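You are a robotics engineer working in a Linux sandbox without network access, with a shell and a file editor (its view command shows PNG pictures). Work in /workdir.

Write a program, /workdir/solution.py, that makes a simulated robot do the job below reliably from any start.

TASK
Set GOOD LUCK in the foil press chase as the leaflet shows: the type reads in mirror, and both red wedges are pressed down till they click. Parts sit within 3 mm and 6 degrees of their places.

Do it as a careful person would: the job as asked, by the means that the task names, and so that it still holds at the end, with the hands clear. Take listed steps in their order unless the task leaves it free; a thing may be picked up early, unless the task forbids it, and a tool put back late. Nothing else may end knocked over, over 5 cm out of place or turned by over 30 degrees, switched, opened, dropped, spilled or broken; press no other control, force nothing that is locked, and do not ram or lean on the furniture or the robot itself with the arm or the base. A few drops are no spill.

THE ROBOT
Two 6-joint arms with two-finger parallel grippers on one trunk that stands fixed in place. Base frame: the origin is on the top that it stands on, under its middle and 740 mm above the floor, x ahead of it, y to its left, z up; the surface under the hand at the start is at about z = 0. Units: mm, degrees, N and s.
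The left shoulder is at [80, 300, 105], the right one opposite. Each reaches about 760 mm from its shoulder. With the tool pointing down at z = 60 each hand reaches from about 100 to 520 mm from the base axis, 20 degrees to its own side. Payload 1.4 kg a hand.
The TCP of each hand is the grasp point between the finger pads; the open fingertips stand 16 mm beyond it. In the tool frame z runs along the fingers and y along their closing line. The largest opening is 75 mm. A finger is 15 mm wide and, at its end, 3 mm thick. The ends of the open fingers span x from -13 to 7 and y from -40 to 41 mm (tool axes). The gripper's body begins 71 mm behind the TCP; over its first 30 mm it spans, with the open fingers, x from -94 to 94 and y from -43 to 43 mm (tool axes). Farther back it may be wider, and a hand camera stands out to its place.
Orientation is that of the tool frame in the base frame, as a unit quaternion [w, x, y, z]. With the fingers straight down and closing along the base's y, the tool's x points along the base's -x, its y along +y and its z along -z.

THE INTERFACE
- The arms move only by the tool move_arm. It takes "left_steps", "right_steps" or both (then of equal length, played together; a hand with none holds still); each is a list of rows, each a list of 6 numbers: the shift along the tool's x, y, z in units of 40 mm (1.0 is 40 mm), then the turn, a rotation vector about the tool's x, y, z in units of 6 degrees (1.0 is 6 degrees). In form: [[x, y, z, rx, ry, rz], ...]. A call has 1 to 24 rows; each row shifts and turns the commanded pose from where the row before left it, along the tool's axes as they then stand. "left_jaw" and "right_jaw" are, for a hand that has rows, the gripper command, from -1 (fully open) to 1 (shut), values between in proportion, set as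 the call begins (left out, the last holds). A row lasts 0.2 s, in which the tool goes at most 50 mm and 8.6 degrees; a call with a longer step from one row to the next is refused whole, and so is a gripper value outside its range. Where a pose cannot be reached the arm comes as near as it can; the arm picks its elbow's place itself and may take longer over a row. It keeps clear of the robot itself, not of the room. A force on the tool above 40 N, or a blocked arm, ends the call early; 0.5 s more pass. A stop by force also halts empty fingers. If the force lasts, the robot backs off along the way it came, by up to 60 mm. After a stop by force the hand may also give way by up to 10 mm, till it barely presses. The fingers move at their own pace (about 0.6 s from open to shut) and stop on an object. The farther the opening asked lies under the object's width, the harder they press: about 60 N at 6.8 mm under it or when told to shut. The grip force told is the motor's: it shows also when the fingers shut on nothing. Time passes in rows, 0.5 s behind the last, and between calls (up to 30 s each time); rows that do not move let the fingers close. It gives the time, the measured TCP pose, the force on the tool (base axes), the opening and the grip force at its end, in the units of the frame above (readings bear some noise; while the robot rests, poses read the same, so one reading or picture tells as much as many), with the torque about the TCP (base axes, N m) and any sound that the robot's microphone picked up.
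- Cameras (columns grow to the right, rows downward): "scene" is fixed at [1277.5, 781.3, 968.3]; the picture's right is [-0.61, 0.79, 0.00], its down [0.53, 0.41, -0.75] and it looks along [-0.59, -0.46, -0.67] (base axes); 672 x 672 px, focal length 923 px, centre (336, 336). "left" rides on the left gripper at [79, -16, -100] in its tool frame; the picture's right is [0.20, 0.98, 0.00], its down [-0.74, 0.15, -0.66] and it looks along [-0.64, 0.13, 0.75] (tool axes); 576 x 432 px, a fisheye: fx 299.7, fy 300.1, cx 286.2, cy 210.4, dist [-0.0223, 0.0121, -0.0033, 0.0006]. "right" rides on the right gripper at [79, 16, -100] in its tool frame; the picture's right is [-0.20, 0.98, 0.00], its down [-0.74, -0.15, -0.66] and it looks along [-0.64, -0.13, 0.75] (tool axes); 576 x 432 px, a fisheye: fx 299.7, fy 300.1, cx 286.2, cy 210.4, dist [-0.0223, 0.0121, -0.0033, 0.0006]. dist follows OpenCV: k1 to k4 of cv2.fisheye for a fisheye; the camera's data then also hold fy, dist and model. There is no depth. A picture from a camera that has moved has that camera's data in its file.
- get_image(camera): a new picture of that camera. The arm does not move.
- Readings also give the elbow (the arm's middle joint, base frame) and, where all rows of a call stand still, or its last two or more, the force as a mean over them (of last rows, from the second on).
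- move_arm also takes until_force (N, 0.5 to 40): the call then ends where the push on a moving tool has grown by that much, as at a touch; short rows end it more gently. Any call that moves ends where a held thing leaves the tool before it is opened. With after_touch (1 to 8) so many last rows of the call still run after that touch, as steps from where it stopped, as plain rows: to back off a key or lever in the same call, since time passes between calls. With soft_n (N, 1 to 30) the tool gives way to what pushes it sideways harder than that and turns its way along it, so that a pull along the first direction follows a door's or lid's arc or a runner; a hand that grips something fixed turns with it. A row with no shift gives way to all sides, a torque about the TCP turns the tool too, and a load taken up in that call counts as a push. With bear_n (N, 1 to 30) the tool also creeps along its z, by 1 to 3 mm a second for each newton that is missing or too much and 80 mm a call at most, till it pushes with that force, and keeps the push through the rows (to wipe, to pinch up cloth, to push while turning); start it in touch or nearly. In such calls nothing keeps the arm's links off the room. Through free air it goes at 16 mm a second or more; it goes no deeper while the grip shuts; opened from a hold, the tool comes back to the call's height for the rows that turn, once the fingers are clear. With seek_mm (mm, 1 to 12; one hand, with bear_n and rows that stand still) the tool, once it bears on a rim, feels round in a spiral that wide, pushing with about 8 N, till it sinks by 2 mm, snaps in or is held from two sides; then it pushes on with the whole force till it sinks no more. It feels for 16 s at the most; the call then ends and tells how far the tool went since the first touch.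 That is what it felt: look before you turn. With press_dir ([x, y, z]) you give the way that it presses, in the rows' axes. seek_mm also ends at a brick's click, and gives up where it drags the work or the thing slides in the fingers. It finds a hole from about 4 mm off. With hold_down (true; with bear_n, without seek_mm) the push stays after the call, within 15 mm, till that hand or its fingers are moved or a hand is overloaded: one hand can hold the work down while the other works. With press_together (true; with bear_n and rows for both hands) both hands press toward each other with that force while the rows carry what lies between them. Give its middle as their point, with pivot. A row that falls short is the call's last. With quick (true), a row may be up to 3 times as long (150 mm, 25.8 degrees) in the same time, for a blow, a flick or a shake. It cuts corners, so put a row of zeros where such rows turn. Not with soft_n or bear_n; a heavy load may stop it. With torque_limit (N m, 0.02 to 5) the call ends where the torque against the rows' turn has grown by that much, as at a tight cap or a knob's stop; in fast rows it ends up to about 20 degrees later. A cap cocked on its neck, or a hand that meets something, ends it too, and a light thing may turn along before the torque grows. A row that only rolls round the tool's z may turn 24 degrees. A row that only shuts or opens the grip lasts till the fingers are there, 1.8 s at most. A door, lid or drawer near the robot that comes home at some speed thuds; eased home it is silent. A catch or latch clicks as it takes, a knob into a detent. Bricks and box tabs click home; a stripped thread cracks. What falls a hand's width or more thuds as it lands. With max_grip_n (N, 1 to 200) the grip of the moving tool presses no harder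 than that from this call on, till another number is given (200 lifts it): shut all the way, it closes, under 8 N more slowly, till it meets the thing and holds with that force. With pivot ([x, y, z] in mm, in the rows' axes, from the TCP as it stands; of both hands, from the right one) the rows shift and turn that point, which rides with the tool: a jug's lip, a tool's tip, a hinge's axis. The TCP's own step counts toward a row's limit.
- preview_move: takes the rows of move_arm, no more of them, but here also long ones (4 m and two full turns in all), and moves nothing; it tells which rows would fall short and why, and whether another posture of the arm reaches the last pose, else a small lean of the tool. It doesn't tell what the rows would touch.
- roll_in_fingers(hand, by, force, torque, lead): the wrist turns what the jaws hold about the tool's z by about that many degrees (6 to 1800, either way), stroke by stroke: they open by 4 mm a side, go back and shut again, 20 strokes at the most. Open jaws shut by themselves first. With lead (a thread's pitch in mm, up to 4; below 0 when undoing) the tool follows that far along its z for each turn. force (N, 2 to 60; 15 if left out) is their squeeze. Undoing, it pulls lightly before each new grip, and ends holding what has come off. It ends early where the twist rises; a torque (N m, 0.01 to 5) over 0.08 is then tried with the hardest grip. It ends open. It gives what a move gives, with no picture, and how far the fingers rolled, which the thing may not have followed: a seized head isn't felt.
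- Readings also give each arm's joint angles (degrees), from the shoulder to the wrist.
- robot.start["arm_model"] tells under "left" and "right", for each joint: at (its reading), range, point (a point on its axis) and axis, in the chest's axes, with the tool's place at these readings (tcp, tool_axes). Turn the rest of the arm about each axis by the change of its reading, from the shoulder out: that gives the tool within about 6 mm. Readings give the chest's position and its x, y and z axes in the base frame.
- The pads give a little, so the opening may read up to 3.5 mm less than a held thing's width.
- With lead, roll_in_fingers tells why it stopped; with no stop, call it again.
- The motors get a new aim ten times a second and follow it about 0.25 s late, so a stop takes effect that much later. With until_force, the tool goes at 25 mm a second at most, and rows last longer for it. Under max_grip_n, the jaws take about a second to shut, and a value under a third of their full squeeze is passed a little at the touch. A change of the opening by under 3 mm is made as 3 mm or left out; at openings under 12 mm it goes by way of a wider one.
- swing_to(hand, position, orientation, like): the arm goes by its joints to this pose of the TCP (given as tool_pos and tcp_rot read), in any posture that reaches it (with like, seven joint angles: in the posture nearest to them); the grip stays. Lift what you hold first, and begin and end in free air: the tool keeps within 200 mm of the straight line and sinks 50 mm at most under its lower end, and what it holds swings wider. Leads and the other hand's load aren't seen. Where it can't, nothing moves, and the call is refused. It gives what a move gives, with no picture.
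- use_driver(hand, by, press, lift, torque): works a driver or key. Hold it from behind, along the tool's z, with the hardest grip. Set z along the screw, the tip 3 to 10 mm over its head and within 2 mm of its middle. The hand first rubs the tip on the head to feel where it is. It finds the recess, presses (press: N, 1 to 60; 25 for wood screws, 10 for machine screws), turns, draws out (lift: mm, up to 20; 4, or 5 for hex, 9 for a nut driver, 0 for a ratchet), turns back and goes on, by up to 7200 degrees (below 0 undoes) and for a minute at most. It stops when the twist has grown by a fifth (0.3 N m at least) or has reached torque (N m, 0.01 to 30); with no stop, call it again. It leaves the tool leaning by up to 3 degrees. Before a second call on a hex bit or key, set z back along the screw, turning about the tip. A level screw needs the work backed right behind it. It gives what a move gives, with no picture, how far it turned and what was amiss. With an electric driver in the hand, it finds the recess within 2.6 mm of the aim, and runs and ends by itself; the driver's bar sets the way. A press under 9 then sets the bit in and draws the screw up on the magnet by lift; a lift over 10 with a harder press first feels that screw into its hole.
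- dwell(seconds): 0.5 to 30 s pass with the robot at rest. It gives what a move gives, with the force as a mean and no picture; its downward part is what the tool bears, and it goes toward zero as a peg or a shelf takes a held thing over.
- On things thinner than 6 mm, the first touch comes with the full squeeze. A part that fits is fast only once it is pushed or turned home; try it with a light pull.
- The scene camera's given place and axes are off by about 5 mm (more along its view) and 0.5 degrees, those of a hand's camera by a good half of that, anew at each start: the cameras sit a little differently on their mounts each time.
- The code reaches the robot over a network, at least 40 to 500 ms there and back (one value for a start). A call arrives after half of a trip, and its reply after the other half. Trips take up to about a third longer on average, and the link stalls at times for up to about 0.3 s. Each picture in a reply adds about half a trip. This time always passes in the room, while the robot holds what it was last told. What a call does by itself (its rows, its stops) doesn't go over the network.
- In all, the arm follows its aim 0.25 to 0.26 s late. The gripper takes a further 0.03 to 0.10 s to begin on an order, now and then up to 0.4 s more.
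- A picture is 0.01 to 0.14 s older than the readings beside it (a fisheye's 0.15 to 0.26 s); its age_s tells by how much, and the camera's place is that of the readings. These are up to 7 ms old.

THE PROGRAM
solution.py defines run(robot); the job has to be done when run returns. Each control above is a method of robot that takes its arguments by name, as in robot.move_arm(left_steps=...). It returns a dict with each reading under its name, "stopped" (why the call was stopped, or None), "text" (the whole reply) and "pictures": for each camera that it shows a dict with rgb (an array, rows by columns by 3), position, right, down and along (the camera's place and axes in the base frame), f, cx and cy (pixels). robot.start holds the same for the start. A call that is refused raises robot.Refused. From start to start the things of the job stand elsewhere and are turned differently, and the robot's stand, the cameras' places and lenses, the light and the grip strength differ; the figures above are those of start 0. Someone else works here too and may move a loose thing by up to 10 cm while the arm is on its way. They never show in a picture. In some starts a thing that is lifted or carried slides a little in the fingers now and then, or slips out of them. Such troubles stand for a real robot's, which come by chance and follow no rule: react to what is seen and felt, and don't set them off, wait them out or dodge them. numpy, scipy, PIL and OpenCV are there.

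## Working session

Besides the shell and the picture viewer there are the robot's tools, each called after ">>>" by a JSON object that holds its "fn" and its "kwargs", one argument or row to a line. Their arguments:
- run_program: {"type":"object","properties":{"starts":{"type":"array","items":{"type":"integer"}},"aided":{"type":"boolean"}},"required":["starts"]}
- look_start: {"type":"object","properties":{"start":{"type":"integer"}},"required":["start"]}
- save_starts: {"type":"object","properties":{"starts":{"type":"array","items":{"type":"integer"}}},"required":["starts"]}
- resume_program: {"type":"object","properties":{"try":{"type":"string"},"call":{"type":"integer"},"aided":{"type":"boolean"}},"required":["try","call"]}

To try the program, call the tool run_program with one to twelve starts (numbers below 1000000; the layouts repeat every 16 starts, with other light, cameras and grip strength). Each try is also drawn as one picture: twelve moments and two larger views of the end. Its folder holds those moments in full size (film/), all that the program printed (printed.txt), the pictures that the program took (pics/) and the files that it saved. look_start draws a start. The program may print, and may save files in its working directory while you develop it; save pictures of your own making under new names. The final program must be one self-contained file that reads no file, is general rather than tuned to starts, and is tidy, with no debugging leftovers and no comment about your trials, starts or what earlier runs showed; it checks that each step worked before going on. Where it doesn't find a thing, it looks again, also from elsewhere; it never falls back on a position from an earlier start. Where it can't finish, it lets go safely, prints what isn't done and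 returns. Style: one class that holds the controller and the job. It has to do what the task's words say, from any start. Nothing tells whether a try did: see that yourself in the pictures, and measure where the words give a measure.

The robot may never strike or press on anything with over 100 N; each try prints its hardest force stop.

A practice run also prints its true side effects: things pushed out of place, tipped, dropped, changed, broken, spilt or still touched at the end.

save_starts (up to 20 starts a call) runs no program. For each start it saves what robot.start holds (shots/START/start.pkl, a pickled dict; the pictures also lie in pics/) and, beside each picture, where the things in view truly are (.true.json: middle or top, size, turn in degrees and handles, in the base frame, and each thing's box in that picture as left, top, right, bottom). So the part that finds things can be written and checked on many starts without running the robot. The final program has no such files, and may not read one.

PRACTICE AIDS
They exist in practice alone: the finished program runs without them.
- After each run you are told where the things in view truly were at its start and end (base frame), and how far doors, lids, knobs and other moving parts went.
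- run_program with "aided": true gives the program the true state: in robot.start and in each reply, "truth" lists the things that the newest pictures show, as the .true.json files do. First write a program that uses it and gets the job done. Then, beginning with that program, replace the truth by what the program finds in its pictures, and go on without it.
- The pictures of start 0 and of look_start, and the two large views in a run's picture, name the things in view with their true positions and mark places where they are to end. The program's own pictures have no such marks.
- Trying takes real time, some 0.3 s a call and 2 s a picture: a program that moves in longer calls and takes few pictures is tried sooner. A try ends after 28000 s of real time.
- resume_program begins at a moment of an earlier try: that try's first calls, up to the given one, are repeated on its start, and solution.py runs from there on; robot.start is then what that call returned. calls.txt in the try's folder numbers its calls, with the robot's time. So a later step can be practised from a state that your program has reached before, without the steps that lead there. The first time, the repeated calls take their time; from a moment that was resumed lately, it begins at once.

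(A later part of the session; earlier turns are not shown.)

```bash
cd /workdir && cat src/e_state.py src/f_motion.py
```

```text
class TypeSetter:
    """Keeps a map of the bench, works the arms and sets the type."""

    def __init__(self, robot):
        self.robot, self.reply = robot, robot.start
        self.mishaps = (RuntimeError, LookupError, ValueError, cv2.error, robot.Refused)
        self.command = {hand: self.reading(hand) for hand in SIDE}
        self.joints = {hand: solve(hand, self.command[hand]) for hand in SIDE}
        self.pictured = dict(self.joints)
        self.mount = dict(MOUNT)
        self.jaw = {hand: self.reply[hand + "_opening"] for hand in SIDE}
        self.held = {hand: None for hand in SIDE}
        self.forbidden, self.dead_ends = {hand: [] for hand in SIDE}, {hand: [] for hand in SIDE}
        self.swings = {hand: [] for hand in SIDE}
        self.chase = self.leaflet = None
        self.parts, self.views, self.last_seen, self.clicks, self.misses = [], {}, {}, 0, 0
        self.outlook, self.stands, self.scanned, self.working = {}, [], np.zeros(len(BENCH), bool), None
        self.random = np.random.default_rng(0)
        # One Kalman filter holds the errors of the arms and of the scene camera, and the things' places.
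        self.state, self.covariance = np.zeros(0), np.zeros((0, 0))
        self.slots = {hand: self.add_states(ERROR_MEANS, ERROR_SIZES) for hand in SIDE}
        self.slots["scene"] = self.add_states(np.zeros(6), [5, 5, 12, 0.5, 0.5, 0.5])
        for hand in SIDE:
            self.learn(lambda errors: true_frames(hand, self.joints[hand], errors)[3, :3, 3], self.slots[hand],
                       self.command[hand][:3, 3], 5 ** 2 * np.eye(3))

    # ------------------------------------------------------------ the map

    def add_states(self, values, sizes):
        slots = len(self.state) + np.arange(len(values))
        self.state = np.r_[self.state, values]
        self.covariance = np.pad(self.covariance, (0, len(values)))
        self.covariance[slots, slots] = np.square(sizes)
        return slots

    def learn(self, predict, slots, measured, noise, limit=np.inf):
        """Takes in a measurement, unless it surprises by more than the limit."""
        state, across = self.state, self.covariance[:, slots]
        for _ in range(3):
            value, jacobian = slopes(predict, state[slots])
            news = measured - value + jacobian @ (state - self.state)[slots]
            weight = np.linalg.inv(jacobian @ across[slots] @ jacobian.T + noise)
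            state = self.state + across @ jacobian.T @ weight @ news
        if news @ weight @ news > limit:
            return False
        self.state = state
        self.covariance = self.covariance - across @ jacobian.T @ weight @ jacobian @ across.T
        return True

    def loosen(self, hand):
        """The joints' play is known the less, the farther they have turned since the last picture."""
        slots = self.slots[hand][PLAY]
        kept = np.exp(-np.abs(self.joints[hand] - self.pictured[hand]) / 6 - 0.03)
        self.state[slots] *= kept
        self.covariance[slots] *= kept[:, None]
        self.covariance[:, slots] *= kept
        self.covariance[slots, slots] += (1 - kept ** 2) * ERROR_SIZES[PLAY] ** 2
        self.pictured[hand] = self.joints[hand]

    def errors(self, hand):
        return self.state[self.slots[hand]]

    def reading(self, hand):
        w, x, y, z = self.reply[hand + "_tcp_rot"]
        pose = shift(*self.reply[hand + "_tool_pos"])
        pose[:3, :3] = Rotation.from_quat([x, y, z, w]).as_matrix()
        return pose

    def tool(self, hand):
        """Where the tool truly is."""
        return true_frames(hand, self.joints[hand], self.errors(hand))[3]

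    def new_thing(self, name, shape, pose):
        """A thing for the map. `where` is the bench, the chase or a hand; in the last two, `local` is its pose there.

        `seen` is the view that last showed it, `sure` tells whether one did from close by, and `seat` is its
        place once it is set."""
        thing = Record(name=name, shape=shape, slots=self.add_states(np.zeros(3), np.zeros(3)), seen=None, seat=None,
                       clicked=False)
        self.lay(thing, pose)
        return thing

    def lay(self, thing, pose, doubt=100.0):
        """Notes that a thing lies on the bench at about this pose."""
        thing.where, thing.sure = "bench", False
        thing.face, self.state[thing.slots] = place_of(thing.shape, pose)
        self.covariance[thing.slots] = self.covariance[:, thing.slots] = 0
        self.covariance[thing.slots, thing.slots] = doubt ** 2

    def knows(self, part):
        return any(part is other for other in self.parts)

    def forget(self, part):
        self.last_seen[part.name] = self.middle_of(part)
        self.parts = [other for other in self.parts if other is not part]
        self.held = {hand: None if held is part else held for hand, held in self.held.items()}

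    def pose_of(self, thing):
        if thing.where == "bench":
            return lying(thing.shape, thing.face, self.state[thing.slots])
        return (self.pose_of(self.chase) if thing.where == "chase" else self.tool(thing.where)) @ thing.local

    def middle_of(self, thing):
        return carry(self.pose_of(thing), thing.shape.middle)

    # ------------------------------------------------------------ looking

    def camera_pose(self, view, errors):
        if view.camera == "scene":
            return view.read @ twist(errors)
        return true_frames(view.camera, view.joints, errors)[3] @ self.mount[view.camera]

    def take_view(self, camera):
        """A new picture, with what the other arm hides taken out."""
        view = self.views[camera] = make_view(self.robot.get_image(camera=camera)["pictures"][camera])
        view.camera, view.read = camera, view.pose
        if camera in SIDE:
            view.joints = self.joints[camera] = solve(camera, view.read @ invert(MOUNT[camera]))
            view.fingers = fingers_shape(self.reply[camera + "_opening"])
            self.loosen(camera)
        self.aim(view)
        for hand in SIDE:
            if hand != camera:
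                frames = true_frames(hand, self.joints[hand], self.errors(hand))
                cover_balls(view, arm_balls(frames, hand_balls(hand, self.jaw[hand])))
        return view

    def aim(self, view):
        """Gives a view the camera's pose as it is now known, and what stands in its way."""
        view.pose = self.camera_pose(view, self.state[self.slots[view.camera]])
        view.blockers = [(np.eye(4), POLE[:1] + TURRETS)]
        if view.camera in SIDE:
            view.blockers.append((view.pose @ invert(self.mount[view.camera]), view.fingers.solids))

    def neighbours(self, thing, point):
        """The poses and solids of the other things near a point."""
        things = [part for part in self.parts if part.name != "block"] + [self.chase, self.leaflet]
        return [(self.pose_of(other), other.shape.solids) for other in things if other and other is not thing
                and (other.shape.kind == "leaflet" or np.linalg.norm((self.middle_of(other) - point)[:2]) < 200)]

    def hidden_by_leaflet(self, camera, points, margin):
        if not self.leaflet:
            return np.zeros(len(points), bool)
        back = invert(self.pose_of(self.leaflet))
        return is_hidden(carry(back, camera[:3, 3]), carry(back, points), LEAFLET.solids, margin)

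    def find_fingers(self, view):
        """Finds how the camera sits on the gripper, from the outline of the fingers."""
        hand = view.camera
        tool = view.pose @ invert(MOUNT[hand])
        poses = [shift(*depth * view.pose[:3, 2]) @ tool for depth in range(-9, 10, 3)]
        fit = best_fit(view, view.fingers, poses, 9, (3, 3, 4, 0.25, 0.25, 0.25), (), tool)
        if fit and fit.quality > 0.7:
            self.mount[hand] = invert(fit.pose) @ view.pose
            self.aim(view)
            self.outlook[hand] = cv2.erode(view.clear & 1 - silhouette(view, fit.pose, view.fingers.solids),
                                           np.ones((31, 31)), borderValue=0)

    def note(self, view, thing, fit, limit=np.inf):
        """Learns from where a view shows a thing on the bench."""
        seen_from, middle = view.pose, carry(fit.pose, thing.shape.middle)
        sight = np.r_[middle - view.pose[:3, 3], 0, 0, 0]
        range_error, sizes = FIT_ERRORS.get(thing.shape.kind, FIT_ERRORS["small"])
        noise = fit.covariance + np.diag(np.square(sizes)) + range_error ** 2 * np.outer(sight, sight)

        def miss(values):
            pose = seen_from @ invert(self.camera_pose(view, values[:-3])) @ lying(thing.shape, thing.face, values[-3:])
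            return untwist(about(-middle, pose @ invert(fit.pose)))

        taken = self.learn(miss, np.r_[self.slots[view.camera], thing.slots], np.zeros(6), noise, limit)
        self.aim(view)
        return taken

    def doubt(self, view, thing):
        """How far a thing may show from where it is expected: three shifts and three turns."""
        slots = np.r_[self.slots[view.camera], thing.slots]
        middle, back = self.middle_of(thing), invert(self.pose_of(thing))

        def miss(values):
            pose = view.pose @ invert(self.camera_pose(view, values[:-3])) @ lying(thing.shape, thing.face, values[-3:])
            return untwist(about(-middle, pose @ back))

        jacobian = slopes(miss, self.state[slots])[1]
        return np.sqrt(np.diag(jacobian @ self.covariance[np.ix_(slots, slots)] @ jacobian.T))

    def track(self, view, thing, sought=False):
        """Looks for a thing where it was. A part that is plainly gone is struck off the map."""
        pose, shape, middle = self.pose_of(thing), thing.shape, self.middle_of(thing)
        others = self.neighbours(thing, middle)
        edges = visible_edges(view, shape, pose, others)
        is_part = shape.kind not in ("chase", "leaflet")
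        in_passing = is_part and not sought
        if edges.share < (0.6 if in_passing else 0.25) or (in_passing and not in_range(view, middle)):
            return
        doubt = self.doubt(view, thing)
        turns = np.arange(-1, 1.01, 0.25) * 2.5 * doubt[5] if doubt[5] > 1 else [0]
        poses = [about(middle, turn(Z, angle)) @ pose for angle in turns]
        fit = thing.name != "block" and best_fit(view, shape, poses, 3 * doubt[:3].max() + 3,
                                                 2 * doubt + [2, 2, 2, 0.5, 0.5, 3], others, pose)
        plain = (edges.share > 0.9 and in_range(view, middle) and (sought or is_close(view, middle) or not thing.sure)
                 and not is_shaded(view, pose, shape, 90 if shape.kind == "spacer" else 25))
        close = plain and is_close(view, middle)
        if fit and close and not thing.sure and shape.kind in ("wedge", "spacer"):
            _, rival = recognise(view, shape.kind, middle, others) or (None, None)
            if likelier(fit, rival) is rival and gap(fit.pose, rival.pose)[1] > 15:
                fit = rival
                self.lay(thing, fit.pose)
        if fit and (shape.kind != "type" or thing.face or not plain or reads_as(view, thing.name, fit.pose)):
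            if not self.note(view, thing, fit, 30 if is_part else 80) and is_part:
                self.lay(thing, fit.pose)
                self.note(view, thing, fit)
            thing.seen, thing.sure = view, thing.sure or close
        elif is_part and plain:
            self.forget(thing)

    def covers(self, view):
        """What a view is known to show, but for the chase."""
        things = [part for part in self.parts if part.where != "bench" or part.seen is view] + [self.leaflet]
        return [(np.eye(4), PLATES)] + [(self.pose_of(thing), thing.shape.solids) for thing in things if thing]

    def add_part(self, view, name, fit, instead=()):
        """Puts a part on the map, in the stead of others and of the unknown blocks at its place."""
        part, chase = self.new_thing(name, SHAPES[name], fit.pose), self.pose_of(self.chase)
        self.parts = [old for old in self.parts if all(old is not other for other in instead) and not (
            old.name == "block" and np.linalg.norm(self.middle_of(old) - self.middle_of(part)) < 25)] + [part]
        part.seen, part.sure = view, fit.share > 0.9 and is_close(view, self.middle_of(part))
        foot = self.middle_of(part) * [1, 1, 0]
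        if is_level(part.shape, fit.pose) and distance(foot[None], [(chase, CHASE.solids)]) > 0.1:
            self.note(view, part, fit)
        else:
            part.where, part.local = "chase", invert(chase) @ fit.pose
        return part

    def discover(self, view):
        """Adds the parts on the bench that a view shows and the map lacks; what it can't tell is an unknown block."""
        for kind, point in find_spots(view, self.covers(view) + [(self.pose_of(self.chase), CHASE.solids)]):
            around = [part for part in self.parts if part.where not in SIDE
                      and np.linalg.norm(self.middle_of(part) - point) < (75 if kind == "bar" else 20)]
            near = [part for part in around
                    if part.where == "bench" and part.shape.kind == kind and part.name != "block"]
            if (any(part.seen is view or part.sure and not is_close(view, point) for part in near)
                    or kind in ("spacer", "bar") and self.hidden_by_leaflet(view.pose, point[None], 10)):
                continue
            others = self.neighbours(near[0] if near else None, point)
            found = recognise(view, kind, point, others)
            if found and found[1].share > 0.8:
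                self.add_part(view, *found, near)
            elif kind in ("type", "wedge") and not around:
                self.parts.append(self.new_thing("block", SHAPES["block"], shift(*point[:2])))
                self.lay(self.parts[-1], shift(*point[:2]), 5)

    def find_fallen(self, view, name):
        """Adds a missing part that a view shows toppled, or on the chase."""
        chase, covers = (self.pose_of(self.chase), CHASE.solids), self.covers(view)
        label = [(chase[0], LABEL)] if name == "spacer" else []
        spots = find_spots(view, covers + [chase]) + find_spots(view, covers + label, chase)
        fits = [fit_fallen(view, name, point, self.neighbours(None, point)) for kind, point in spots
                if kind == SHAPES[name].kind and is_close(view, point)]
        fits = [fit for fit in fits if fit]
        if fits:
            self.add_part(view, name, max(fits, key=lambda fit: fit.worth))

    def find_held(self, view, thorough):
        """Measures how a held part sits between the fingers."""
        part, tool = self.held[view.camera], view.pose @ invert(self.mount[view.camera])
        others, last = self.neighbours(part, tool[:3, 3]), tool @ part.local
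        poses = [tool @ about(PAD * Z, turn(Y, angle)) @ part.local for angle in range(-12, 13, 4)]
        fit = not thorough and best_fit(view, part.shape, [last], 3, (1.5, 0.5, 1, 0.5, 1, 0.5), others, last,
                                        axes=tool)
        fit = fit or best_fit(view, part.shape, poses, 4, (3, 0.5, 1.5, 0.5, 4, 0.5), others, tool @ part.grip,
                              axes=tool, least=0.4)
        if thorough and (part.name == "bar" or not fit and part.name != "spacer"):
            alongs = range(-24, 25, 8) if part.name == "bar" else (0,)
            poses = [tool @ shift(z=slide) @ about(PAD * Z, turn(Y, angle)) @ part.local @ shift(along)
                     for angle, slide, along in product(range(-42, 43, 6), (0, 6), alongs)]
            rival = best_fit(view, part.shape, poses, 10 if len(alongs) == 1 else 5, (6, 0.5, 6, 0.5, 12, 0.5), (),
                             tries=6, axes=tool)
            if likelier(fit, rival) is not fit:
                fit, part.grip = rival, invert(tool) @ rival.pose
        if fit:
            part.local, part.seen = invert(tool) @ fit.pose, view

    def find_seated(self, view, part, sought):
        """Measures how a part lies in the chase. One that was seen in its seat can only have slid along the row."""
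        chase, pose = self.pose_of(self.chase), self.pose_of(part)
        others = self.neighbours(part, pose[:3, 3])
        rest, poses, slack, spread = pose, [pose], 6, (3, 3, 3, 4, 4, 4)
        if part.seat is not None:
            rest = chase @ shift(self.offset(part, part.seat)[0]) @ part.seat @ self.facing(part, pose)
            poses += [shift(*along * chase[:3, 0]) @ rest for along in (0, -3, 3, -6, 6, -9)]
            slack, spread = 3, (6, 2, 2.5, 5, 5, 5) if sought else (6, 1, 0.5, 1, 1, 2)
        if visible_edges(view, part.shape, rest, others).share < 0.25 or not in_range(view, pose[:3, 3]):
            return
        fit = best_fit(view, part.shape, poses, slack, spread, others, rest, axes=chase,
                       least=0.3 if part.name == "bar" else 0.45)
        if fit:
            part.local, part.seen = invert(chase) @ fit.pose, view

    def look(self, hand, thorough=True, sought=None):
        """Takes a picture with a hand's camera and brings the map up to date."""
        view = self.take_view(hand)
        if self.held[hand]:
            self.find_held(view, thorough)
        self.track(view, self.chase)
        if sought:
            (self.track if sought.where == "bench" else self.find_seated)(view, sought, True)
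        if thorough:
            if self.leaflet:
                self.track(view, self.leaflet)
            for part in sorted(self.parts, key=lambda part: np.linalg.norm(self.middle_of(part) - view.pose[:3, 3])):
                if part.where == "bench" and part is not sought:
                    self.track(view, part)
                elif part.where == "chase" and part is not sought and self.chase.seen is view:
                    self.find_seated(view, part, part.seen is None)
            self.discover(view)
            self.scanned |= self.shown(hand, self.tool(hand)) > 0.3
        return view

    # ------------------------------------------------------------ moving

    def take_reply(self, reply):
        self.reply = reply
        self.joints = {hand: solve(hand, self.reading(hand)) for hand in SIDE}
        self.clicks += "snap" in reply.get("heard", "")

    def send(self, hand, poses, step=40.0, rest=1, **options):
        """Leads the commanded pose through these poses, given as they read. Tells why it stopped, if it did."""
        path = [self.command[hand]]
        for pose in poses:
            start, whole = path[-1], untwist(invert(path[-1]) @ pose)
            count = int(max(np.linalg.norm(whole[:3]) / step, np.linalg.norm(whole[3:]) / min(8, step / 2))) + 1
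            path += [start @ twist(whole * (i + 1) / count) for i in range(count)]
        path += [path[-1]] * rest
        for first in range(0, len(path) - 1, 24):
            piece = path[first:first + 25]
            self.take_reply(self.robot.move_arm(**{hand + "_steps": rows_between(piece)}, **options))
            self.command[hand] = self.reading(hand) if self.reply["stopped"] else piece[-1]
            part = self.held[hand]
            if part and not self.grips(hand, part.width):
                self.forget(part)
                raise RuntimeError(f"the {part.name} slipped out of the fingers")
            if self.reply["stopped"]:
                break
        return self.reply["stopped"]

    def grips(self, hand, width):
        return -4.5 < self.reply[hand + "_opening"] - width < 3

    def arrived(self, hand):
        """Whether a hand in free air has followed its command. The command is known only as a sum of
        rows, so it is drawn towards the reading each time."""
        length, angle = gap(self.command[hand], self.reading(hand))
        followed = length < 10 and angle < 3
        lag = untwist(invert(self.command[hand]) @ self.reading(hand))
        self.command[hand] = self.command[hand] @ twist(lag * (0.5 if followed else 1))
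        return followed and not self.reply["stopped"]

    def set_jaw(self, hand, opening):
        self.send(hand, [], rest=1, **{hand + "_jaw": float(1 - 2 * opening / WIDEST)})
        self.jaw[hand] = self.reply[hand + "_opening"]

    def read_as(self, hand, pose, force):
        """The command that brings the tool truly to this pose, and has it push there with this force."""
        joints = joints_to_read(hand, pose, self.errors(hand))
        if leeway(joints) < -1:
            raise RuntimeError("out of reach")
        return arm_frames(hand, pushing(hand, joints, force))[3]

    def room(self, hand, without=None, parked=False):
        """What an arm has to keep clear of, each with its margin."""
        other = OTHER[hand]
        joints = joints_to_read(other, aimed(other, *PARKED), self.errors(other)) if parked else self.joints[other]
        balls = arm_balls(true_frames(other, joints, self.errors(other)), hand_balls(other, WIDEST)[:25])
        sideways = [self.middle_of(part)[1] for part in self.parts if part.name != "block"] + [0]
        walls = [(0, 0, 1, -1.5), (1, 0, 0, 110), (0, -1, 0, max(480, max(sideways) + 170)),
                 (0, 1, 0, max(480, 170 - min(sideways)))]
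        planes = [np.tile(wall, (10, 1)) for wall in walls]
        groups = [(np.eye(4), POLE + TURRETS, 12), (np.eye(4), PLATES, 0)]
        for thing in self.parts + [self.chase, self.leaflet]:
            if thing and thing is not without and thing.where not in SIDE:
                margin = {"chase": 0.8, "leaflet": 12}.get(thing.shape.kind, 2.5 if thing.where == "bench" else 0.6)
                groups.append((self.pose_of(thing), thing.shape.solids, margin))
        for pose, solids, margin in groups:
            planes += [np.resize(body.planes, (10, 4)) @ invert(pose) - [0, 0, 0, margin] for body in solids]
        return Record(planes=np.array(planes), balls=balls + [0, 0, 0, 24 if parked else 14])

    def clearance_at(self, hand, joints, tool_balls, room):
        """How far an arm keeps from the room, from its own upper arm and from forbidden postures."""
        frames = true_frames(hand, joints, self.errors(hand))
        x, y, z, radius = carry_balls(invert(frames[0]) @ frames[3], tool_balls).T
        own = np.linalg.norm([x, y, z - z.clip(0, UPPER_ARM)], axis=0) - 0.5 * radius - 45
        postures = [4 * (np.linalg.norm((joints - posture) * [1, 1, 1, 0.7, 0.5, 0.3]) - 4)
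                    for posture in self.forbidden[hand]]
        return min(clearance(arm_balls(frames, tool_balls)[1:], room), own.min(), *postures)

    def forbid(self, hand, pose):
        """Notes a posture that an arm did not get to."""
        self.forbidden[hand].append(joints_to_read(hand, pose, self.errors(hand)))

    def is_cut_off(self, hand, joints):
        """Whether an arm has never swung this far, and has twice found no way to about here."""
        swing, had = joints[..., 0], self.swings[hand] + [self.joints[hand][0]]
        return (((swing < min(had) - 5) | (swing > max(had) + 5))
                & (sum(np.abs(swing - end) < 35 for end in self.dead_ends[hand]) > 1))

    def allows(self, hand, path):
        """Asks the robot whether it would follow these joint angles near its own body; forbids what it would not."""
        poses = [self.command[hand]] + [arm_frames(hand, joints)[3] for joints in path]
        if not any(is_cramped(hand, joints) for joints in path):
            return True
        kept = np.unique(np.linspace(0, len(path), 25).round().astype(int))
        text = self.robot.preview_move(**{hand + "_steps": rows_between([poses[i] for i in kept])})["text"]
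        short = re.search(r"fall short: row (\d+)", text)
        if short:
            self.forbidden[hand].append(path[kept[int(short[1])] - 1])
        return not short

    def find_path(self, hand, goal):
        """A free way from here to a pose, as joint angles. Where there is none, it raises a LookupError."""
        balls, room, errors = hand_balls(hand, max(self.jaw[hand], 25)), self.room(hand), self.errors(hand)
        if self.held[hand]:
            corners = self.held[hand].shape.solids[0].corners
            points = np.unique([a + share * (b - a) for a, b, share in product(corners, corners[:2], (0, 0.3, 0.7))],
                               axis=0)
            balls = np.r_[balls, carry_balls(self.held[hand].local, np.c_[points, np.zeros(len(points))])]
        here = self.tool(hand)
        stops = [here, goal] + [above(pose, height) for pose in (here, goal) for height in (20, 50)]
        stops += [shift(*turn(Z, angle)[:3, 0] * 60) @ here for angle in range(0, 360, 45) if here[2, 3] > 80]
        swings = [self.joints[hand][0], solve(hand, goal)[0]]
        stops += [aimed(hand, self.random.uniform(min(swings) - 20, max(swings) + 20), *self.random.uniform(
            (170, 80, -110, -20), (400, 170, 110, 20))) for _ in range(70)]
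        nodes = joints_to_read(hand, np.array(stops), errors)
        nodes[0] = self.joints[hand]
        if leeway(nodes[1]) < 0:
            raise LookupError("out of reach")
        if any(np.abs(nodes[1] - posture).max() < 2 for posture in self.forbidden[hand]):
            raise LookupError("the robot's body is in the way")
        spare = [self.clearance_at(hand, joints, balls, room) if i < 2 or leeway(joints) > 3 else -1
                 for i, joints in enumerate(nodes)]
        kept = [i for i in range(len(nodes)) if i < 2 or spare[i] > 8]
        lengths = np.linalg.norm((nodes[kept, None] - nodes[kept]) * [1.5, 1.5, 1.2, 1, 1, 0.6], axis=-1) + 3
        legs = {}
        for _ in range(400):
            total, before = dijkstra(lengths, indices=1, return_predecessors=True)
            if not np.isfinite(total[0]):
                break
            chain = [0]
            while chain[-1] != 1:
                chain.append(before[chain[-1]])
            for a, b in zip(chain, chain[1:]):
                if (a, b) not in legs:
                    legs[a, b] = sweep(hand, nodes[kept[a]], nodes[kept[b]])
                    wanted = np.minimum(7, spare[kept[a]] - 1 + 10 * np.arange(len(legs[a, b])))
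                    if any(self.clearance_at(hand, joints, balls, room) < least
                           for joints, least in zip(legs[a, b][:-1], wanted)):
                        lengths[a, b] = lengths[b, a] = 0
                        break
            else:
                return [joints for leg in zip(chain, chain[1:]) for joints in legs[leg]]
        if spare[1] < 15:
            self.forbid(hand, goal)
        if min(spare[:2]) > 5 and not self.held[hand]:
            self.dead_ends[hand].append(nodes[1][0])
        raise LookupError("no free way")

    def travel(self, hand, goal, opening=None):
        """Takes a hand through free air to a pose; the other one is parked first, if it can be."""
        with suppress(LookupError):
            self.park(OTHER[hand])
        self.working = hand
        self.drive(hand, goal, opening)

    def park(self, hand):
        if gap(self.tool(hand), aimed(hand, *PARKED))[0] > 40:
            self.drive(hand, aimed(hand, *PARKED))

    def drive(self, hand, goal, opening=None):
        """Takes a hand along a free way to a pose, and checks that it got there."""
        self.swings[hand].append(self.joints[hand][0])
        paths = (self.find_path(hand, goal) for _ in range(6))
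        path = next((path for path in paths if self.allows(hand, path)), None)
        if not path:
            raise LookupError("the robot's body is in the way")
        stopped = self.send(hand, [arm_frames(hand, joints)[3] for joints in path], 48, rest=2)
        if not self.arrived(hand):
            raise RuntimeError(stopped or "the arm fell short")
        if opening is not None and abs(opening - self.jaw[hand]) > 2:
            self.set_jaw(hand, opening)
```

```bash
cd /workdir && cat src/g_plan.py src/h_job.py
```

```text
    # ------------------------------------------------------------ searching

    def shown(self, hand, tool):
        """How well the hand's camera would show each point of the bench from this pose, from 0 to 1."""
        view = Record(**{**vars(self.views[hand]), "pose": tool @ self.mount[hand]})
        eye = view.pose[:3, 3]
        clear = sample(self.outlook[hand], pixels_of(view, np.eye(4), BENCH)[None], cv2.INTER_NEAREST)[0] > 0
        clear &= in_range(view, BENCH) & ~is_hidden(eye, BENCH, POLE[:1] + TURRETS, 5)
        clear &= ~self.hidden_by_leaflet(view.pose, BENCH, 5)
        return clear * ((420 - np.linalg.norm(BENCH - eye, axis=1)) / 160).clip(0, 1)

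    def survey(self, is_done, centre, spread=220.0, pictures=30, missing=None, side=NONE):
        """Looks over the bench, from the centre outwards and by choice from one side, until is_done() holds."""
        tools = ((hand, aimed(hand, *stand)) for hand in self.outlook for stand in STANDS)
        self.stands = self.stands or [(hand, tool, self.shown(hand, tool)) for hand, tool in tools
                                      if leeway(solve(hand, tool)) > 9]
        stands, wanted = list(self.stands), np.exp(-np.linalg.norm(BENCH - centre, axis=1) / spread)
        while stands and pictures and not is_done():
            doubtful = sum(np.linalg.norm(BENCH - self.middle_of(part), axis=1) < 30
                           for part in self.parts if part.where == "bench" and not part.sure)
            worth = [shown @ (wanted * (1 + 10 * doubtful))
                     * np.exp(5 * unit((tool @ MOUNT[hand])[:3, 3] - centre) @ side)
                     / (1 + np.abs(solve(hand, tool) - self.joints[hand]).max() / 200 + 0.5 * (hand != self.working))
                     for hand, tool, shown in stands]
            for index in np.argsort(worth)[::-1]:
                (hand, tool, shown), stands[index] = stands[index], None
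                if self.is_free(hand, tool, WIDEST, self.room(hand, parked=True), 15, (0,)):
                    break
            else:
                break
            stands, pictures = [stand for stand in stands if stand], pictures - 1
            try:
                self.travel(hand, tool, WIDEST)
            except self.mishaps:
                continue
            view = self.look(hand)
            if missing and not is_done():
                self.find_fallen(view, missing)
            wanted *= 1 - 0.9 * shown
        return is_done()

    # ------------------------------------------------------------ planning

    def free_spots(self, part):
        """Places on the bench where a part may be put down to be taken afresh."""
        known = np.array([self.middle_of(thing) for thing in self.parts + [self.chase] if thing.name != "block"])
        room = self.room("left", without=part, parked=True)
        room.planes = room.planes[1:]
        radius = np.linalg.norm(part.shape.size[:2]) / 2 + (10 if part.name == "bar" else 24)
        spots = [spot for spot in BENCH[self.scanned] if np.linalg.norm(known - spot, axis=1).min() < 160
                 and abs(spot[1]) < 390 and clearance(np.r_[spot[:2], 2, radius][None], room) > 0]
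        chosen = [self.middle_of(part)] * (part.where == "bench")
        for spot in sorted(spots, key=lambda spot: np.linalg.norm(spot - known[-1])):
            if len(chosen) < 22 and all(np.linalg.norm(other - spot) > 55 for other in chosen):
                chosen.append(spot)
        return chosen

    def is_free(self, hand, tool, opening, room, spare=0.0, heights=(0, 12, LIFT)):
        """Whether an arm keeps clear of everything at this pose and on the way down to it."""
        balls, errors = hand_balls(hand, opening), self.errors(hand)
        return all(self.clearance_at(hand, joints_to_read(hand, above(tool, height), errors), balls, room) > spare
                   for height in heights)

    def would_reach(self, hand, tool):
        """Whether the robot would let a hand come down to this pose."""
        hover, goal = joints_to_read(hand, np.array([above(tool, LIFT), above(tool, -2)]), self.errors(hand))
        if not is_cramped(hand, goal):
            return True
        with suppress(LookupError):
            self.park(OTHER[hand])
        wide = solve(hand, aimed(hand, min(goal[0], 45), 330, 120))
        path = np.r_[np.linspace(self.joints[hand], wide, 4)[1:], np.linspace(wide, hover, 5)[1:], [goal]]
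        if self.allows(hand, path):
            return True
        self.forbid(hand, tool)
        return False

    def hold_costs(self, poses, grasps, usable, least, skew=0):
        """The cost of each hand and grasp at each of a part's poses; infinite where the joints can't."""
        tools = skewed(poses[:, None] @ grasps.poses[usable], skew)
        lean = np.degrees(np.arccos(-tools[..., 2, 2].clip(-1, 1)))
        costs = np.full((len(poses), 2, len(usable)), np.inf)
        for side, hand in enumerate(SIDE):
            low, high = (joints_to_read(hand, at, self.errors(hand)) for at in (tools, above(tools, LIFT)))
            room = np.minimum(leeway(low), leeway(high))
            strain = (14 - room).clip(0) / 4 + (low[..., 2] - 130).clip(0) / 5
            cost = 6 + grasps.costs[usable] + (lean / 25) ** 2 + strain
            able = (room >= least) & ~self.is_cut_off(hand, low) & (hand in self.outlook)
            costs[:, side, usable] = np.where(able, cost, np.inf)
        return costs.reshape(len(poses), -1)

    def plan(self, part, seat, skew=0):
        """The next move that brings a part towards its seat, by way of the bench if need be.

        The part's poses and the holds on it form a graph, in which the cheapest chain is sought."""
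        grasps, hands = list_grasps(part.name), list(SIDE)
        rooms = {hand: self.room(hand, part, parked=True) for hand in hands}
        seats = [self.pose_of(self.chase) @ seat @ turn(Z, yaw) for yaw in ((0, 180) if part.name in TWO_WAY else (0,))]
        poses = np.array([self.pose_of(part)] + seats)
        ends = len(poses)

        def hold(column):
            return hands[column // len(grasps.poses)], column % len(grasps.poses)

        @cache
        def fits(row, column, spare=0):
            hand, index = hold(column)
            tool = skewed(poses[row] @ grasps.poses[index], 0 if row else skew)
            opening = grasps.widths[index] + (RELEASE if 0 < row < ends else GAPE + abs(skew) / 2)
            return self.is_free(hand, tool, opening, rooms[hand], spare)

        costs = np.concatenate([self.hold_costs(poses[:1], grasps, grasps.on_face[part.face], 1.5, skew)]
                               + [self.hold_costs(pose[None], grasps, usable, 4)
                                  for pose, usable in zip(seats, grasps.seating)])
        for row, column in np.argwhere(np.isfinite(costs)):
            if not fits(row, column):
                costs[row, column] = np.inf
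            elif row and not fits(row, column, 2):
                costs[row, column] += 1.2
        if not np.isfinite(costs[0]).any():
            return None
        costs[0] += self.random.uniform(0, 4 * max(0, self.misses - 1), costs.shape[1])
        if not np.isfinite(costs[0] + costs[1:].min(0)).any():
            faces = sorted({0, part.face} | ({1, 2} if part.face == 5 else set()))
            traits = np.c_[grasps.poses[:, :3, :3].reshape(-1, 9).round(3) + 0.0, grasps.on_face[faces].T,
                           np.isfinite(costs).reshape(2 * ends, -1).T]
            distinct = np.isin(np.arange(len(traits)), np.unique(traits, axis=0, return_index=True)[1])
            for face, spot in product(faces, self.free_spots(part)):
                rests = np.array([lying(part.shape, face, np.r_[spot[:2], yaw]) for yaw in range(0, 360, 15)])
                detour = np.linalg.norm(spot - self.middle_of(self.chase)) / 400
                costs = np.r_[costs, self.hold_costs(rests, grasps, grasps.on_face[face] & distinct, 7) + detour]
                poses = np.r_[poses, rests]
        links = cheapest_chain(costs, range(1, ends), fits)
        if not links:
            return None
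        hand, index = hold(links[0][1])
        return Record(hand=hand, grasp=grasps.poses[index], width=grasps.widths[index], skew=skew,
                      goal=poses[links[1][0]], seats=links[1][0] < ends, count=len(links) // 2)


    # ------------------------------------------------------------ the job

    def find_fixtures(self):
        """Finds the chase and the leaflet's stand; the arms draw back if they hide one of them."""
        for hand in SIDE:
            self.find_fingers(self.take_view(hand))
        for swing, roll in ((-12, 40), (-30, 75), (15, 0), (None, None)):
            for camera in ["scene", *self.outlook]:
                missing = [shape for shape in (CHASE, LEAFLET) if not getattr(self, shape.kind)]
                view = missing and self.take_view(camera)
                for shape in missing:
                    fit = find_fixture(view, shape)
                    if fit:
                        setattr(self, shape.kind, self.new_thing(shape.kind, shape, fit.pose))
                        self.note(view, getattr(self, shape.kind), fit)
            if self.chase and self.leaflet and len(self.outlook) == 2 or swing is None:
                break
            for hand, side in SIDE.items():
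                with suppress(LookupError):
                    self.drive(hand, aimed(hand, swing, *PARKED[1:], roll=-side * roll))
                if hand not in self.outlook:
                    self.find_fingers(self.take_view(hand))
        if not (self.chase and self.outlook):
            raise RuntimeError("the chase was not found")

    def loose(self, name):
        return [part for part in self.parts if part.name == name and part.seat is None]

    def has_all(self, names=NAMES):
        return all(sum(part.name == name for part in self.parts) >= NAMES.count(name) for name in names)

    def find(self, name):
        """Makes sure that a loose part of this name is on the map. One that was lost is first sought where it was."""
        if name in self.last_seen:
            self.survey(lambda: self.has_all([name]), self.last_seen.pop(name), 70, 8, name)
        if not self.survey(lambda: self.loose(name), self.middle_of(self.chase), 300, 30, name):
            raise RuntimeError("it was not found")
        for part in self.loose(name):
            if name in TYPE and part.face:
                self.inspect(part)

    def inspect(self, part):
        """Looks at a block from all round, till its letter has been read from close by or in three pictures.

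        A toppled one that shows no letter is turned over as it lies."""
        def is_read():
            if self.knows(part) and part.seen and (part.face or part.where == "chase"):
                fit = read_side(part.seen, part.name, self.pose_of(part), part.where == "bench",
                                self.neighbours(part, self.middle_of(part)))
                if fit:
                    self.add_part(part.seen, part.name, fit, [part]).sure = True
            return not self.knows(part) or part.sure and not part.face

        facing, sightings = place_of(part.shape, self.pose_of(part))[1][2], 0
        for angle in (0, 180, 90, 270):
            before = part.seen
            self.survey(is_read, self.middle_of(part), 25, 1, side=turn(Z, facing + angle)[:3, 0])
            sightings += part.seen is not before
        part.sure |= sightings > 2
        if not part.face and not is_read():
            self.forget(part)

    def recover(self):
        """Gets the working hand clear and empty."""
        hand = self.working
        if hand and self.tool(hand)[2, 3] < 50:
            self.rise(hand)
        if hand and self.held[hand]:
            self.put_aside(self.held[hand])

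    def advance(self, name, seat):
        """Makes one move that brings a part of this name towards its seat."""
        known = self.loose(name)
        self.find(name)
        for part in self.loose(name):
            if all(part is not other for other in known) and self.is_seated(part, seat):
                part.seat = seat
                return
        if not self.loose(name):
            return
        part, move = self.choose(name, seat)
        if not move and part.where == "chase":
            self.forget(part)
            raise RuntimeError("it lies in the chase where no hand can take it")
        if not move:
            self.drag(part)
        elif self.grip(part, move):
            self.misses = 0
            self.rise(move.hand)
            if move.seats:
                self.insert(part, seat, move.goal)
            else:
                self.set_down(part, move.goal)
        else:
            self.misses += 1

    def part_in(self, seat):
        return next((part for part in self.parts if np.array_equal(part.seat, seat)), None)

    def is_set(self, seat):
        part = self.part_in(seat)
        return bool(part) and (part.name != "wedge" or part.clicked)

    def set_part(self, name, seat):
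        """Fills a seat, move by move, and starts afresh after a trouble. A wedge has to click, too."""
        clicks, presses, troubles = self.clicks, 0, []
        for _ in range(36):
            part = self.part_in(seat)
            if part and self.clicks > clicks:
                part.clicked = True
            if self.is_set(seat):
                return
            try:
                if troubles:
                    self.recover()
                if part:
                    presses += 1
                    self.lock(part, (presses - 1) % 3)
                    if presses % 3 == 0 and self.clicks == clicks:
                        part.seat = None
                        raise RuntimeError("it did not click")
                else:
                    self.advance(name, seat)
            except self.mishaps as trouble:
                print(f"Trouble with the {name}: {trouble}.")
                self.misses += 1
                troubles.append(str(trouble))
                if troubles.count(troubles[-1]) > 5:
                    break
        raise RuntimeError(f"the {name}: " + (", ".join(dict.fromkeys(troubles)) or "it did not get into its seat"))

    def check(self):
        """Looks at the letters and wedges that are set, and tells whether all are still in their seats."""
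        parts = [part for part in self.parts if part.seat is not None and part.shape.kind in ("type", "wedge")]
        for part in parts:
            part.seen = None
        return self.verify(parts, 8)

    def let_go(self):
        """Leaves both hands empty and clear of the work."""
        for act in (self.recover, lambda: self.park("left"), lambda: self.park("right")):
            try:
                act()
            except self.mishaps as trouble:
                print("While drawing back:", trouble)

    def set_type(self):
        """Sets the bar, the spacers and the letters, and sets anew what has been disturbed meanwhile."""
        for _ in range(3):
            for name, seat in SEATS[:-2]:
                self.set_part(name, seat)
            if self.check():
                return
        raise RuntimeError("the type does not stay in its seats")

    def do_job(self):
        try:
            self.find_fixtures()
            self.survey(self.has_all, self.middle_of(self.chase))
            self.set_type()
            for name, seat in SEATS[-2:]:
                self.set_part(name, seat)
            self.check()
        except self.mishaps as trouble:
            print("Stopped:", trouble)
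        finally:
            self.let_go()
        undone = [name for name, seat in SEATS if not self.is_set(seat)]
        print("Not done: " + ", ".join(undone) if undone else "GOOD LUCK is set, and both wedges have clicked.")


def run(robot):
    TypeSetter(robot).do_job()
```

```bash
cd /workdir && cat src/g_plan2.py
```

```text
    def choose(self, name, seat):
        """The part of this name that is easiest to set, or that lies in the way, and its next move if it has one."""
        parts = [part for part in self.loose(name) if part.where == "chase"] or self.loose(name)
        for skew in (0, 15, -15, 30, -30, 42, -42):
            for _ in range(6):
                moves = [(part, self.plan(part, seat, skew)) for part in parts]
                moves = [(part, move) for part, move in moves if move]
                if not moves:
                    break
                part, move = min(moves, key=lambda pair: pair[1].count)
                ends = self.grasp_pose(part, move), move.goal @ move.grasp
                if all(self.would_reach(move.hand, tool) for tool in ends):
                    return part, move
        return parts[0], None

    def grasp_pose(self, part, move):
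        return skewed(self.pose_of(part) @ move.grasp, move.skew)

    def can_work(self, hand, tool, opening, room, spare=0.0, least=2.0):
        """Whether a hand can come down to a pose, for its joints and for the room."""
        joints = joints_to_read(hand, np.array([tool, above(tool, LIFT)]), self.errors(hand))
        return (hand in self.outlook and leeway(joints).min() > least and not self.is_cut_off(hand, joints[0])
                and self.is_free(hand, tool, opening, room, spare))

    # ------------------------------------------------------------ handling

    def glide(self, hand, *poses, step=8.0, force=NONE):
        """Leads the tool along straight lines through true poses."""
        return self.send(hand, [self.read_as(hand, pose, force) for pose in poses], step)

    def settle(self, hand, pose):
        """Leads the tool to a pose in free air, anew while friction leaves it off. Tells whether it followed."""
        for _ in range(3):
            if gap(self.tool(hand), pose)[0] > 1.6:
                self.glide(hand, pose)
                if not self.arrived(hand):
                    return False
        return True

    def lead(self, part, *poses, **options):
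        """Leads a held part through poses."""
        return self.glide(part.where, *[pose @ invert(part.local) for pose in poses], **options)

    def rise(self, hand):
        self.glide(hand, above(self.tool(hand), LIFT))
        self.arrived(hand)

    def grip(self, part, move):
        """Shuts the fingers on a loose part. Tells whether they have it."""
        hand, opening = move.hand, move.width + GAPE + abs(move.skew) / 2
        planned = self.grasp_pose(part, move)

        def stayed():
            return self.knows(part) and max(gap(planned, self.grasp_pose(part, move))) < 10

        self.travel(hand, above(planned, LIFT), opening)
        if self.look(hand, True, part) is not part.seen and part.where == "chase":
            self.forget(part)
        if stayed() and part.name in TYPE and not part.face and not part.sure:
            self.inspect(part)
            return False
        if not (stayed() and self.can_work(hand, self.grasp_pose(part, move), opening, self.room(hand, part), -2.5, 0)):
            return False
        self.glide(hand, self.grasp_pose(part, move))
        if not self.arrived(hand):
            self.forbid(hand, planned)
            raise RuntimeError("the hand did not get down")
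        for _ in range(3):
            self.look(hand, False, part)
            if not stayed() or gap(self.tool(hand), self.grasp_pose(part, move))[0] < 1.6:
                break
            self.settle(hand, self.grasp_pose(part, move))
        if stayed():
            self.set_jaw(hand, 0)
        if not stayed() or not self.grips(hand, move.width):
            self.set_jaw(hand, opening)
            self.forget(part)
            self.rise(hand)
            return False
        miss = untwist(invert(self.tool(hand) @ shift(z=PAD)) @ self.grasp_pose(part, move) @ shift(z=PAD))
        part.grip = part.local = about(PAD * Z, twist(miss * [1, 0, 1, 0, 1, 0])) @ invert(move.grasp)
        part.where, part.width, self.held[hand] = hand, move.width, part
        return True

    def bring(self, part, pose):
        """Carries a held part to well above a pose, and looks."""
        self.travel(part.where, above(pose @ invert(part.local), LIFT))
        self.look(part.where)

    def release(self, part, gape):
        """Takes the push off a held part, and opens the fingers by the gape."""
        hand = part.where
        self.glide(hand, self.tool(hand))
        self.held[hand] = None
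        self.set_jaw(hand, part.width + gape)

    def landing(self, part, rest, room, most):
        """Where to let go of a held part for it to come to this rest: tipped by a little, if the hand needs that."""
        grasp = invert(part.local)
        axis = (rest @ grasp)[:3, 1]
        for angle in (0, 3, -3, 6, -6, 10, -10, 20, -20, 35, -35) if abs(axis[2]) < 0.4 else ():
            pose = tipped(part.shape, rest, axis, angle)
            if abs(angle) <= most and self.can_work(part.where, pose @ grasp, part.width + GAPE, room, -0.7, 1):
                return pose
        return None

    def set_down(self, part, rest, most=10):
        """Puts a held part on the bench."""
        hand = part.where
        pose = self.landing(part, rest, self.room(hand, parked=True), most)
        self.bring(part, rest if pose is None else pose)
        pose = self.landing(part, rest, self.room(hand), most)
        if pose is None:
            raise RuntimeError("no room to put it down")
        self.lead(part, shift(z=8) @ pose)
        self.lead(part, pose, step=4, force=-1.5 * Z)
        self.leave(part, 2 + gap(pose, rest)[1] / 4)

    def leave(self, part, doubt):
        """Lets go of a part that stands on the bench, and looks where it is. A letter that had toppled is read anew."""
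        hand, landed, toppled = part.where, self.pose_of(part), part.name in TYPE and part.face
        self.release(part, GAPE)
        self.lay(part, landed, doubt)
        self.rise(hand)
        if toppled:
            self.forget(part)
        self.look(hand, True, None if toppled else part)

    def put_aside(self, part):
        """Puts a held part down wherever its hand can, upright if it can."""
        hand, room, spots = part.where, self.room(part.where, parked=True), self.free_spots(part)
        now = self.pose_of(part)
        for faces, most in (([0], 6), ([part.face, place_of(part.shape, now)[0]], 10), (range(len(FACES)), 35)):
            rests = [lying(part.shape, face, np.r_[spot[:2], yaw]) for face in faces for spot in spots
                     for yaw in range(0, 360, 30)]
            for rest in sorted(rests, key=lambda rest: sum(gap(now, rest))):
                pose = self.landing(part, rest, room, most)
                if pose is not None and self.would_reach(hand, pose @ invert(part.local)):
                    return self.set_down(part, rest, most + 5)
        raise RuntimeError(f"no place for the {part.name}")

    def plan_drag(self, part):
        """A slight hold on a part, and a stroke that draws it over the bench towards the chase."""
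        pose, middle = self.pose_of(part), self.middle_of(part)
        inward = unit((self.middle_of(self.chase) - middle) * [1, 1, 0])
        ends = carry(pose, [part.shape.middle + x * X for x in ((-55, 0, 55) if part.name == "bar" else (0,))])
        rooms = {hand: self.room(hand, part, parked=True) for hand in SIDE}
        others = Record(planes=rooms["left"].planes[1:], balls=rooms["left"].balls)
        strokes = [carry(turn(Z, bend), DRAG * inward) for bend in (0, 25, -25, 50, -50, 85, -85)]
        strokes = [stroke for stroke in strokes if clearance(np.array(
            [np.r_[(end + share * stroke)[:2], 5, 17] for end in ends for share in (0.3, 0.65, 1)]), others) > 0]
        for hand in sorted(SIDE, key=lambda hand: np.linalg.norm(middle - ROOT[hand])):
            draws = self.random.uniform(-1, 1, (12000, 7))
            for spread in (0.2, 0.1, 0.05, 0.03, 0.02, 0.02):
                nips = make_nips(part.shape, part.face, draws)
                tools = skewed(pose @ nips.poses, nips.skews)
                room = leeway(joints_to_read(hand, np.array([tools, above(tools, LIFT)]), self.errors(hand))).min(0)
                faults = nips.faults + (1.6 - room).clip(0)
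                if sum(faults == 0) > 1000:
                    break
                best = draws[np.argsort(faults, kind="stable")[:300]]
                draws = self.random.normal(np.tile(best, (40, 1)), spread).clip(-1, 1)
            costs = nips.costs + (10 - room).clip(0) / 4
            for index in sorted(np.nonzero(faults == 0)[0][:1500], key=costs.__getitem__):
                tool, opening = tools[index], nips.widths[index] + GAPE + abs(nips.skews[index]) / 2
                for stroke in strokes if self.can_work(hand, tool, opening, rooms[hand], 0, 1.5) else ():
                    way = [shift(*share * stroke) @ tool for share in (0.5, 1)]
                    if (all(self.can_work(hand, at, opening, rooms[hand]) for at in way)
                            and self.would_reach(hand, tool)):
                        return Record(hand=hand, grasp=nips.poses[index], width=nips.widths[index],
                                      skew=nips.skews[index], stroke=stroke)
        self.dead_ends = {hand: [] for hand in SIDE}
        raise RuntimeError("it is out of reach")

    def drag(self, part):
        """Draws a part that no hand can take up to where one can."""
        move = self.plan_drag(part)
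        if self.grip(part, move):
            self.glide(move.hand, shift(*move.stroke + Z) @ self.tool(move.hand))
            self.leave(part, 5)

    # ------------------------------------------------------------ in the chase

    def facing(self, part, pose):
        """Half a turn for a part that serves either way round and points against the chase's x."""
        return turn(Z, 180 * (part.name in TWO_WAY and pose[:3, 0] @ self.pose_of(self.chase)[:3, 0] < 0))

    def offset(self, part, seat):
        """How far a part is from its seat, in the chase's axes."""
        pose = self.pose_of(part)
        return untwist(invert(self.pose_of(self.chase) @ seat) @ pose @ self.facing(part, pose))

    def row_end(self, seat):
        """How far the row of a seat is filled."""
        return min([part.local[0, 3] - part.shape.size[0] / 2 for part in self.parts
                    if part.seat is not None and part.seat[1, 3] == seat[1, 3]], default=POCKET[0])

    def stages(self, part, seat, attempt):
        """A part's way into its seat: the stages that get it between the walls, and those that get it home.

        Each is an offset from the seat (along the row, outwards, up), a roll, pitch and yaw, and a push.
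        The part goes in tilted, low edge first, and that edge is led against the wall before it comes level."""
        depth = RIM - FLOOR
        if part.name == "bar":
            inside, low = -3.0 - attempt, depth - 5 - 2 * attempt
            return [(stage, (0, 0, 0)) for stage in (
                (inside, inside, depth + 3, 8, 3.5, 0), (inside, inside, low + 0.5, 8, 3.5, 0),
                (5, 5, low, 8, 3.5, 0), (4, 1.5, low, 8, 0, 1.2), (3, 3, low - 1, 8, 0, -1.2),
                (0, 0, low - 2, 0, 0, 0), (0, 0, -4 - attempt, 0, 0, 0))], []
        touch, inside = self.row_end(seat) - seat[0, 3] - part.shape.size[0] / 2, -4.0 - attempt / 2
        x = (0.3, -1.2, 1.8)[attempt] if part.name == "wedge" else min(touch, 0) - 4.5 - attempt
        entry = [((x, inside, depth + 4.5, 7, 0, 0), (0, 0, 0)), ((x, inside, depth - 1.5, 7, 0, 0), (0, 0, -2)),
                 ((x, 0.5, depth - 2, 7, 0, 0), (0, 3 + attempt / 2, -2)), ((x, 0, depth - 6, 4, 0, 0), (0, 1, -2.5)),
                 ((x, 0, 0, 0, 0, 0), (0, 0, -2))]
        if part.name == "wedge":
            beside = ((x - 2, inside, depth + 4.5, 7, 0, 0), (0, 0, 0))
            return [beside] + entry + [((0.3, 0, 0, 0, 0, 0), (0, 0, -5))], []
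        return entry, [((0, 0, 0, 0, 0, 0), (3, 0, -0.5)), ((0, 0, 0, 0, 0, 0), (1, 0, -1.5))]

    def enter(self, part, seat, attempt):
        """Leads a held part from above into its seat. Tells whether it got there."""
        hand, side, way = part.where, np.sign(seat[1, 3]) or 1, self.facing(part, self.pose_of(part))
        pivot = np.array([1, side, 0]) * part.shape.size / 2 * (part.name == "bar")
        entry, home = self.stages(part, seat, attempt)

        def pose_at(x, y, z, roll, pitch, yaw):
            tilt = turn(Z, side * yaw) @ turn(Y, pitch) @ turn(X, -side * roll)
            return self.pose_of(self.chase) @ seat @ shift(x, side * y, z) @ about(pivot, tilt) @ way

        def go_through(stages):
            for stage, (along, outwards, up) in stages:
                force = self.pose_of(self.chase)[:3, :3] @ (along, side * outwards, up)
                self.lead(part, pose_at(*stage), step=2.5, force=force)

        self.lead(part, shift(z=13) @ pose_at(*entry[0][0]), pose_at(*entry[0][0]))
        self.arrived(hand)
        self.look(hand, False)
        self.settle(hand, pose_at(*entry[0][0]) @ invert(part.local))
        go_through(entry[1:])
        _, across, up = self.offset(part, seat)[:3]
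        if up > (4.5 if part.name == "wedge" else 3.5) or abs(across) > 3:
            return False
        go_through(home)
        if part.name == "wedge":
            self.press(hand, self.tool(hand))
        return True

    def press(self, hand, pose):
        """Bears down with the tool at a pose, harder and harder, till a click is heard. Then it eases off."""
        clicks = self.clicks
        for force in range(6, PRESS + 10, 3):
            stopped = self.glide(hand, pose, step=4, force=-force * Z)
            strayed = np.linalg.norm((self.tool(hand) - pose)[:3, 3] / (12, 12, 25)) > 1
            if stopped or strayed or self.clicks > clicks or self.reply[hand + "_wrist_force"][2] > PRESS:
                break
        self.glide(hand, shift(z=0 if self.clicks > clicks else 3) @ self.tool(hand), step=6)

    def is_seated(self, part, seat):
        along, across, up, *turns = np.abs(self.offset(part, seat))
        return (along < 7 and across < 2.5 and up < (6.5 if part.name == "wedge" else 5)
                and max(turns) < (12 if part.name == "spacer" else 8))

    def verify(self, parts, pictures):
        """Looks at set parts till each has shown in its seat, and tells whether all did.

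        One that shows only out of its seat is loose again; one that doesn't show at all is lost."""
        shown = set()

        def all_sit():
            for part in parts:
                if part.seen and not self.is_seated(part, part.seat):
                    shown.add(id(part))
                    part.seen = None
            return all(part.seen for part in parts)

        self.survey(all_sit, np.mean([self.middle_of(part) for part in parts], axis=0), 45, pictures)
        for part in parts:
            if not part.seen:
                part.seat = None
                if id(part) not in shown:
                    self.forget(part)
        return all(part.seen for part in parts)

    def insert(self, part, seat, goal):
        """Sets a held part into the chase, and looks whether it sits, unless a click has told so."""
        hand, clicks = part.where, self.clicks
        self.bring(part, goal)
        over = overhang(part.shape, invert(part.local), self.facing(part, goal)[0, 0])
        if (not self.can_work(hand, goal @ invert(part.local), part.width + RELEASE, self.room(hand), -3.5, 0)
                or over > {"wedge": 0.8, "type": 3.5}.get(part.shape.kind, np.inf)):
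            raise RuntimeError("it is held awry")
        for attempt in range(3):
            if self.enter(part, seat, attempt):
                break
            self.rise(hand)
            self.look(hand)
        else:
            raise RuntimeError("it would not go in")
        local = invert(self.pose_of(self.chase)) @ self.pose_of(part)
        self.release(part, RELEASE)
        part.where, part.local, part.face, part.seat, part.seen = "chase", local, 0, seat, None
        self.rise(hand)
        self.look(hand)
        if self.clicks == clicks and not self.verify([part], 4):
            raise RuntimeError("it was not seen in its seat")

    def lock(self, wedge, attempt):
        """Presses a wedge that has not clicked yet on its middle, with one edge of the shut fingertips."""
        room = {hand: self.room(hand, wedge, parked=True) for hand in SIDE}

        def pose_at(yaw, lean):
            top = wedge.seat @ shift(-0.5, (0, 2.5, -2.5)[attempt], wedge.shape.size[2] + 2)
            edge_of_tips = shift(-6 if lean < 0 else 7.5, 0, -TIP)
            return self.pose_of(self.chase) @ top @ turn(Z, yaw) @ turn(Y, lean) @ DOWN @ edge_of_tips

        for least, lean, hand, yaw in product((12, 4), (-20, -30, 20), (self.working, OTHER[self.working]),
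                                              (90, -90, 135, -135, 180, 45, -45, 0)):
            tool = pose_at(yaw, lean)
            if self.can_work(hand, tool, 0, room[hand], least=least) and self.would_reach(hand, tool):
                break
        else:
            raise RuntimeError("no hand can press it")
        self.travel(hand, above(pose_at(yaw, lean), 25), 0)
        for height in (10, 4):
            self.look(hand, False)
            self.settle(hand, shift(z=height) @ pose_at(yaw, lean))
        self.glide(hand, pose_at(yaw, lean), step=2.5, force=-3 * Z)
        self.press(hand, self.tool(hand))
        self.rise(hand)
```

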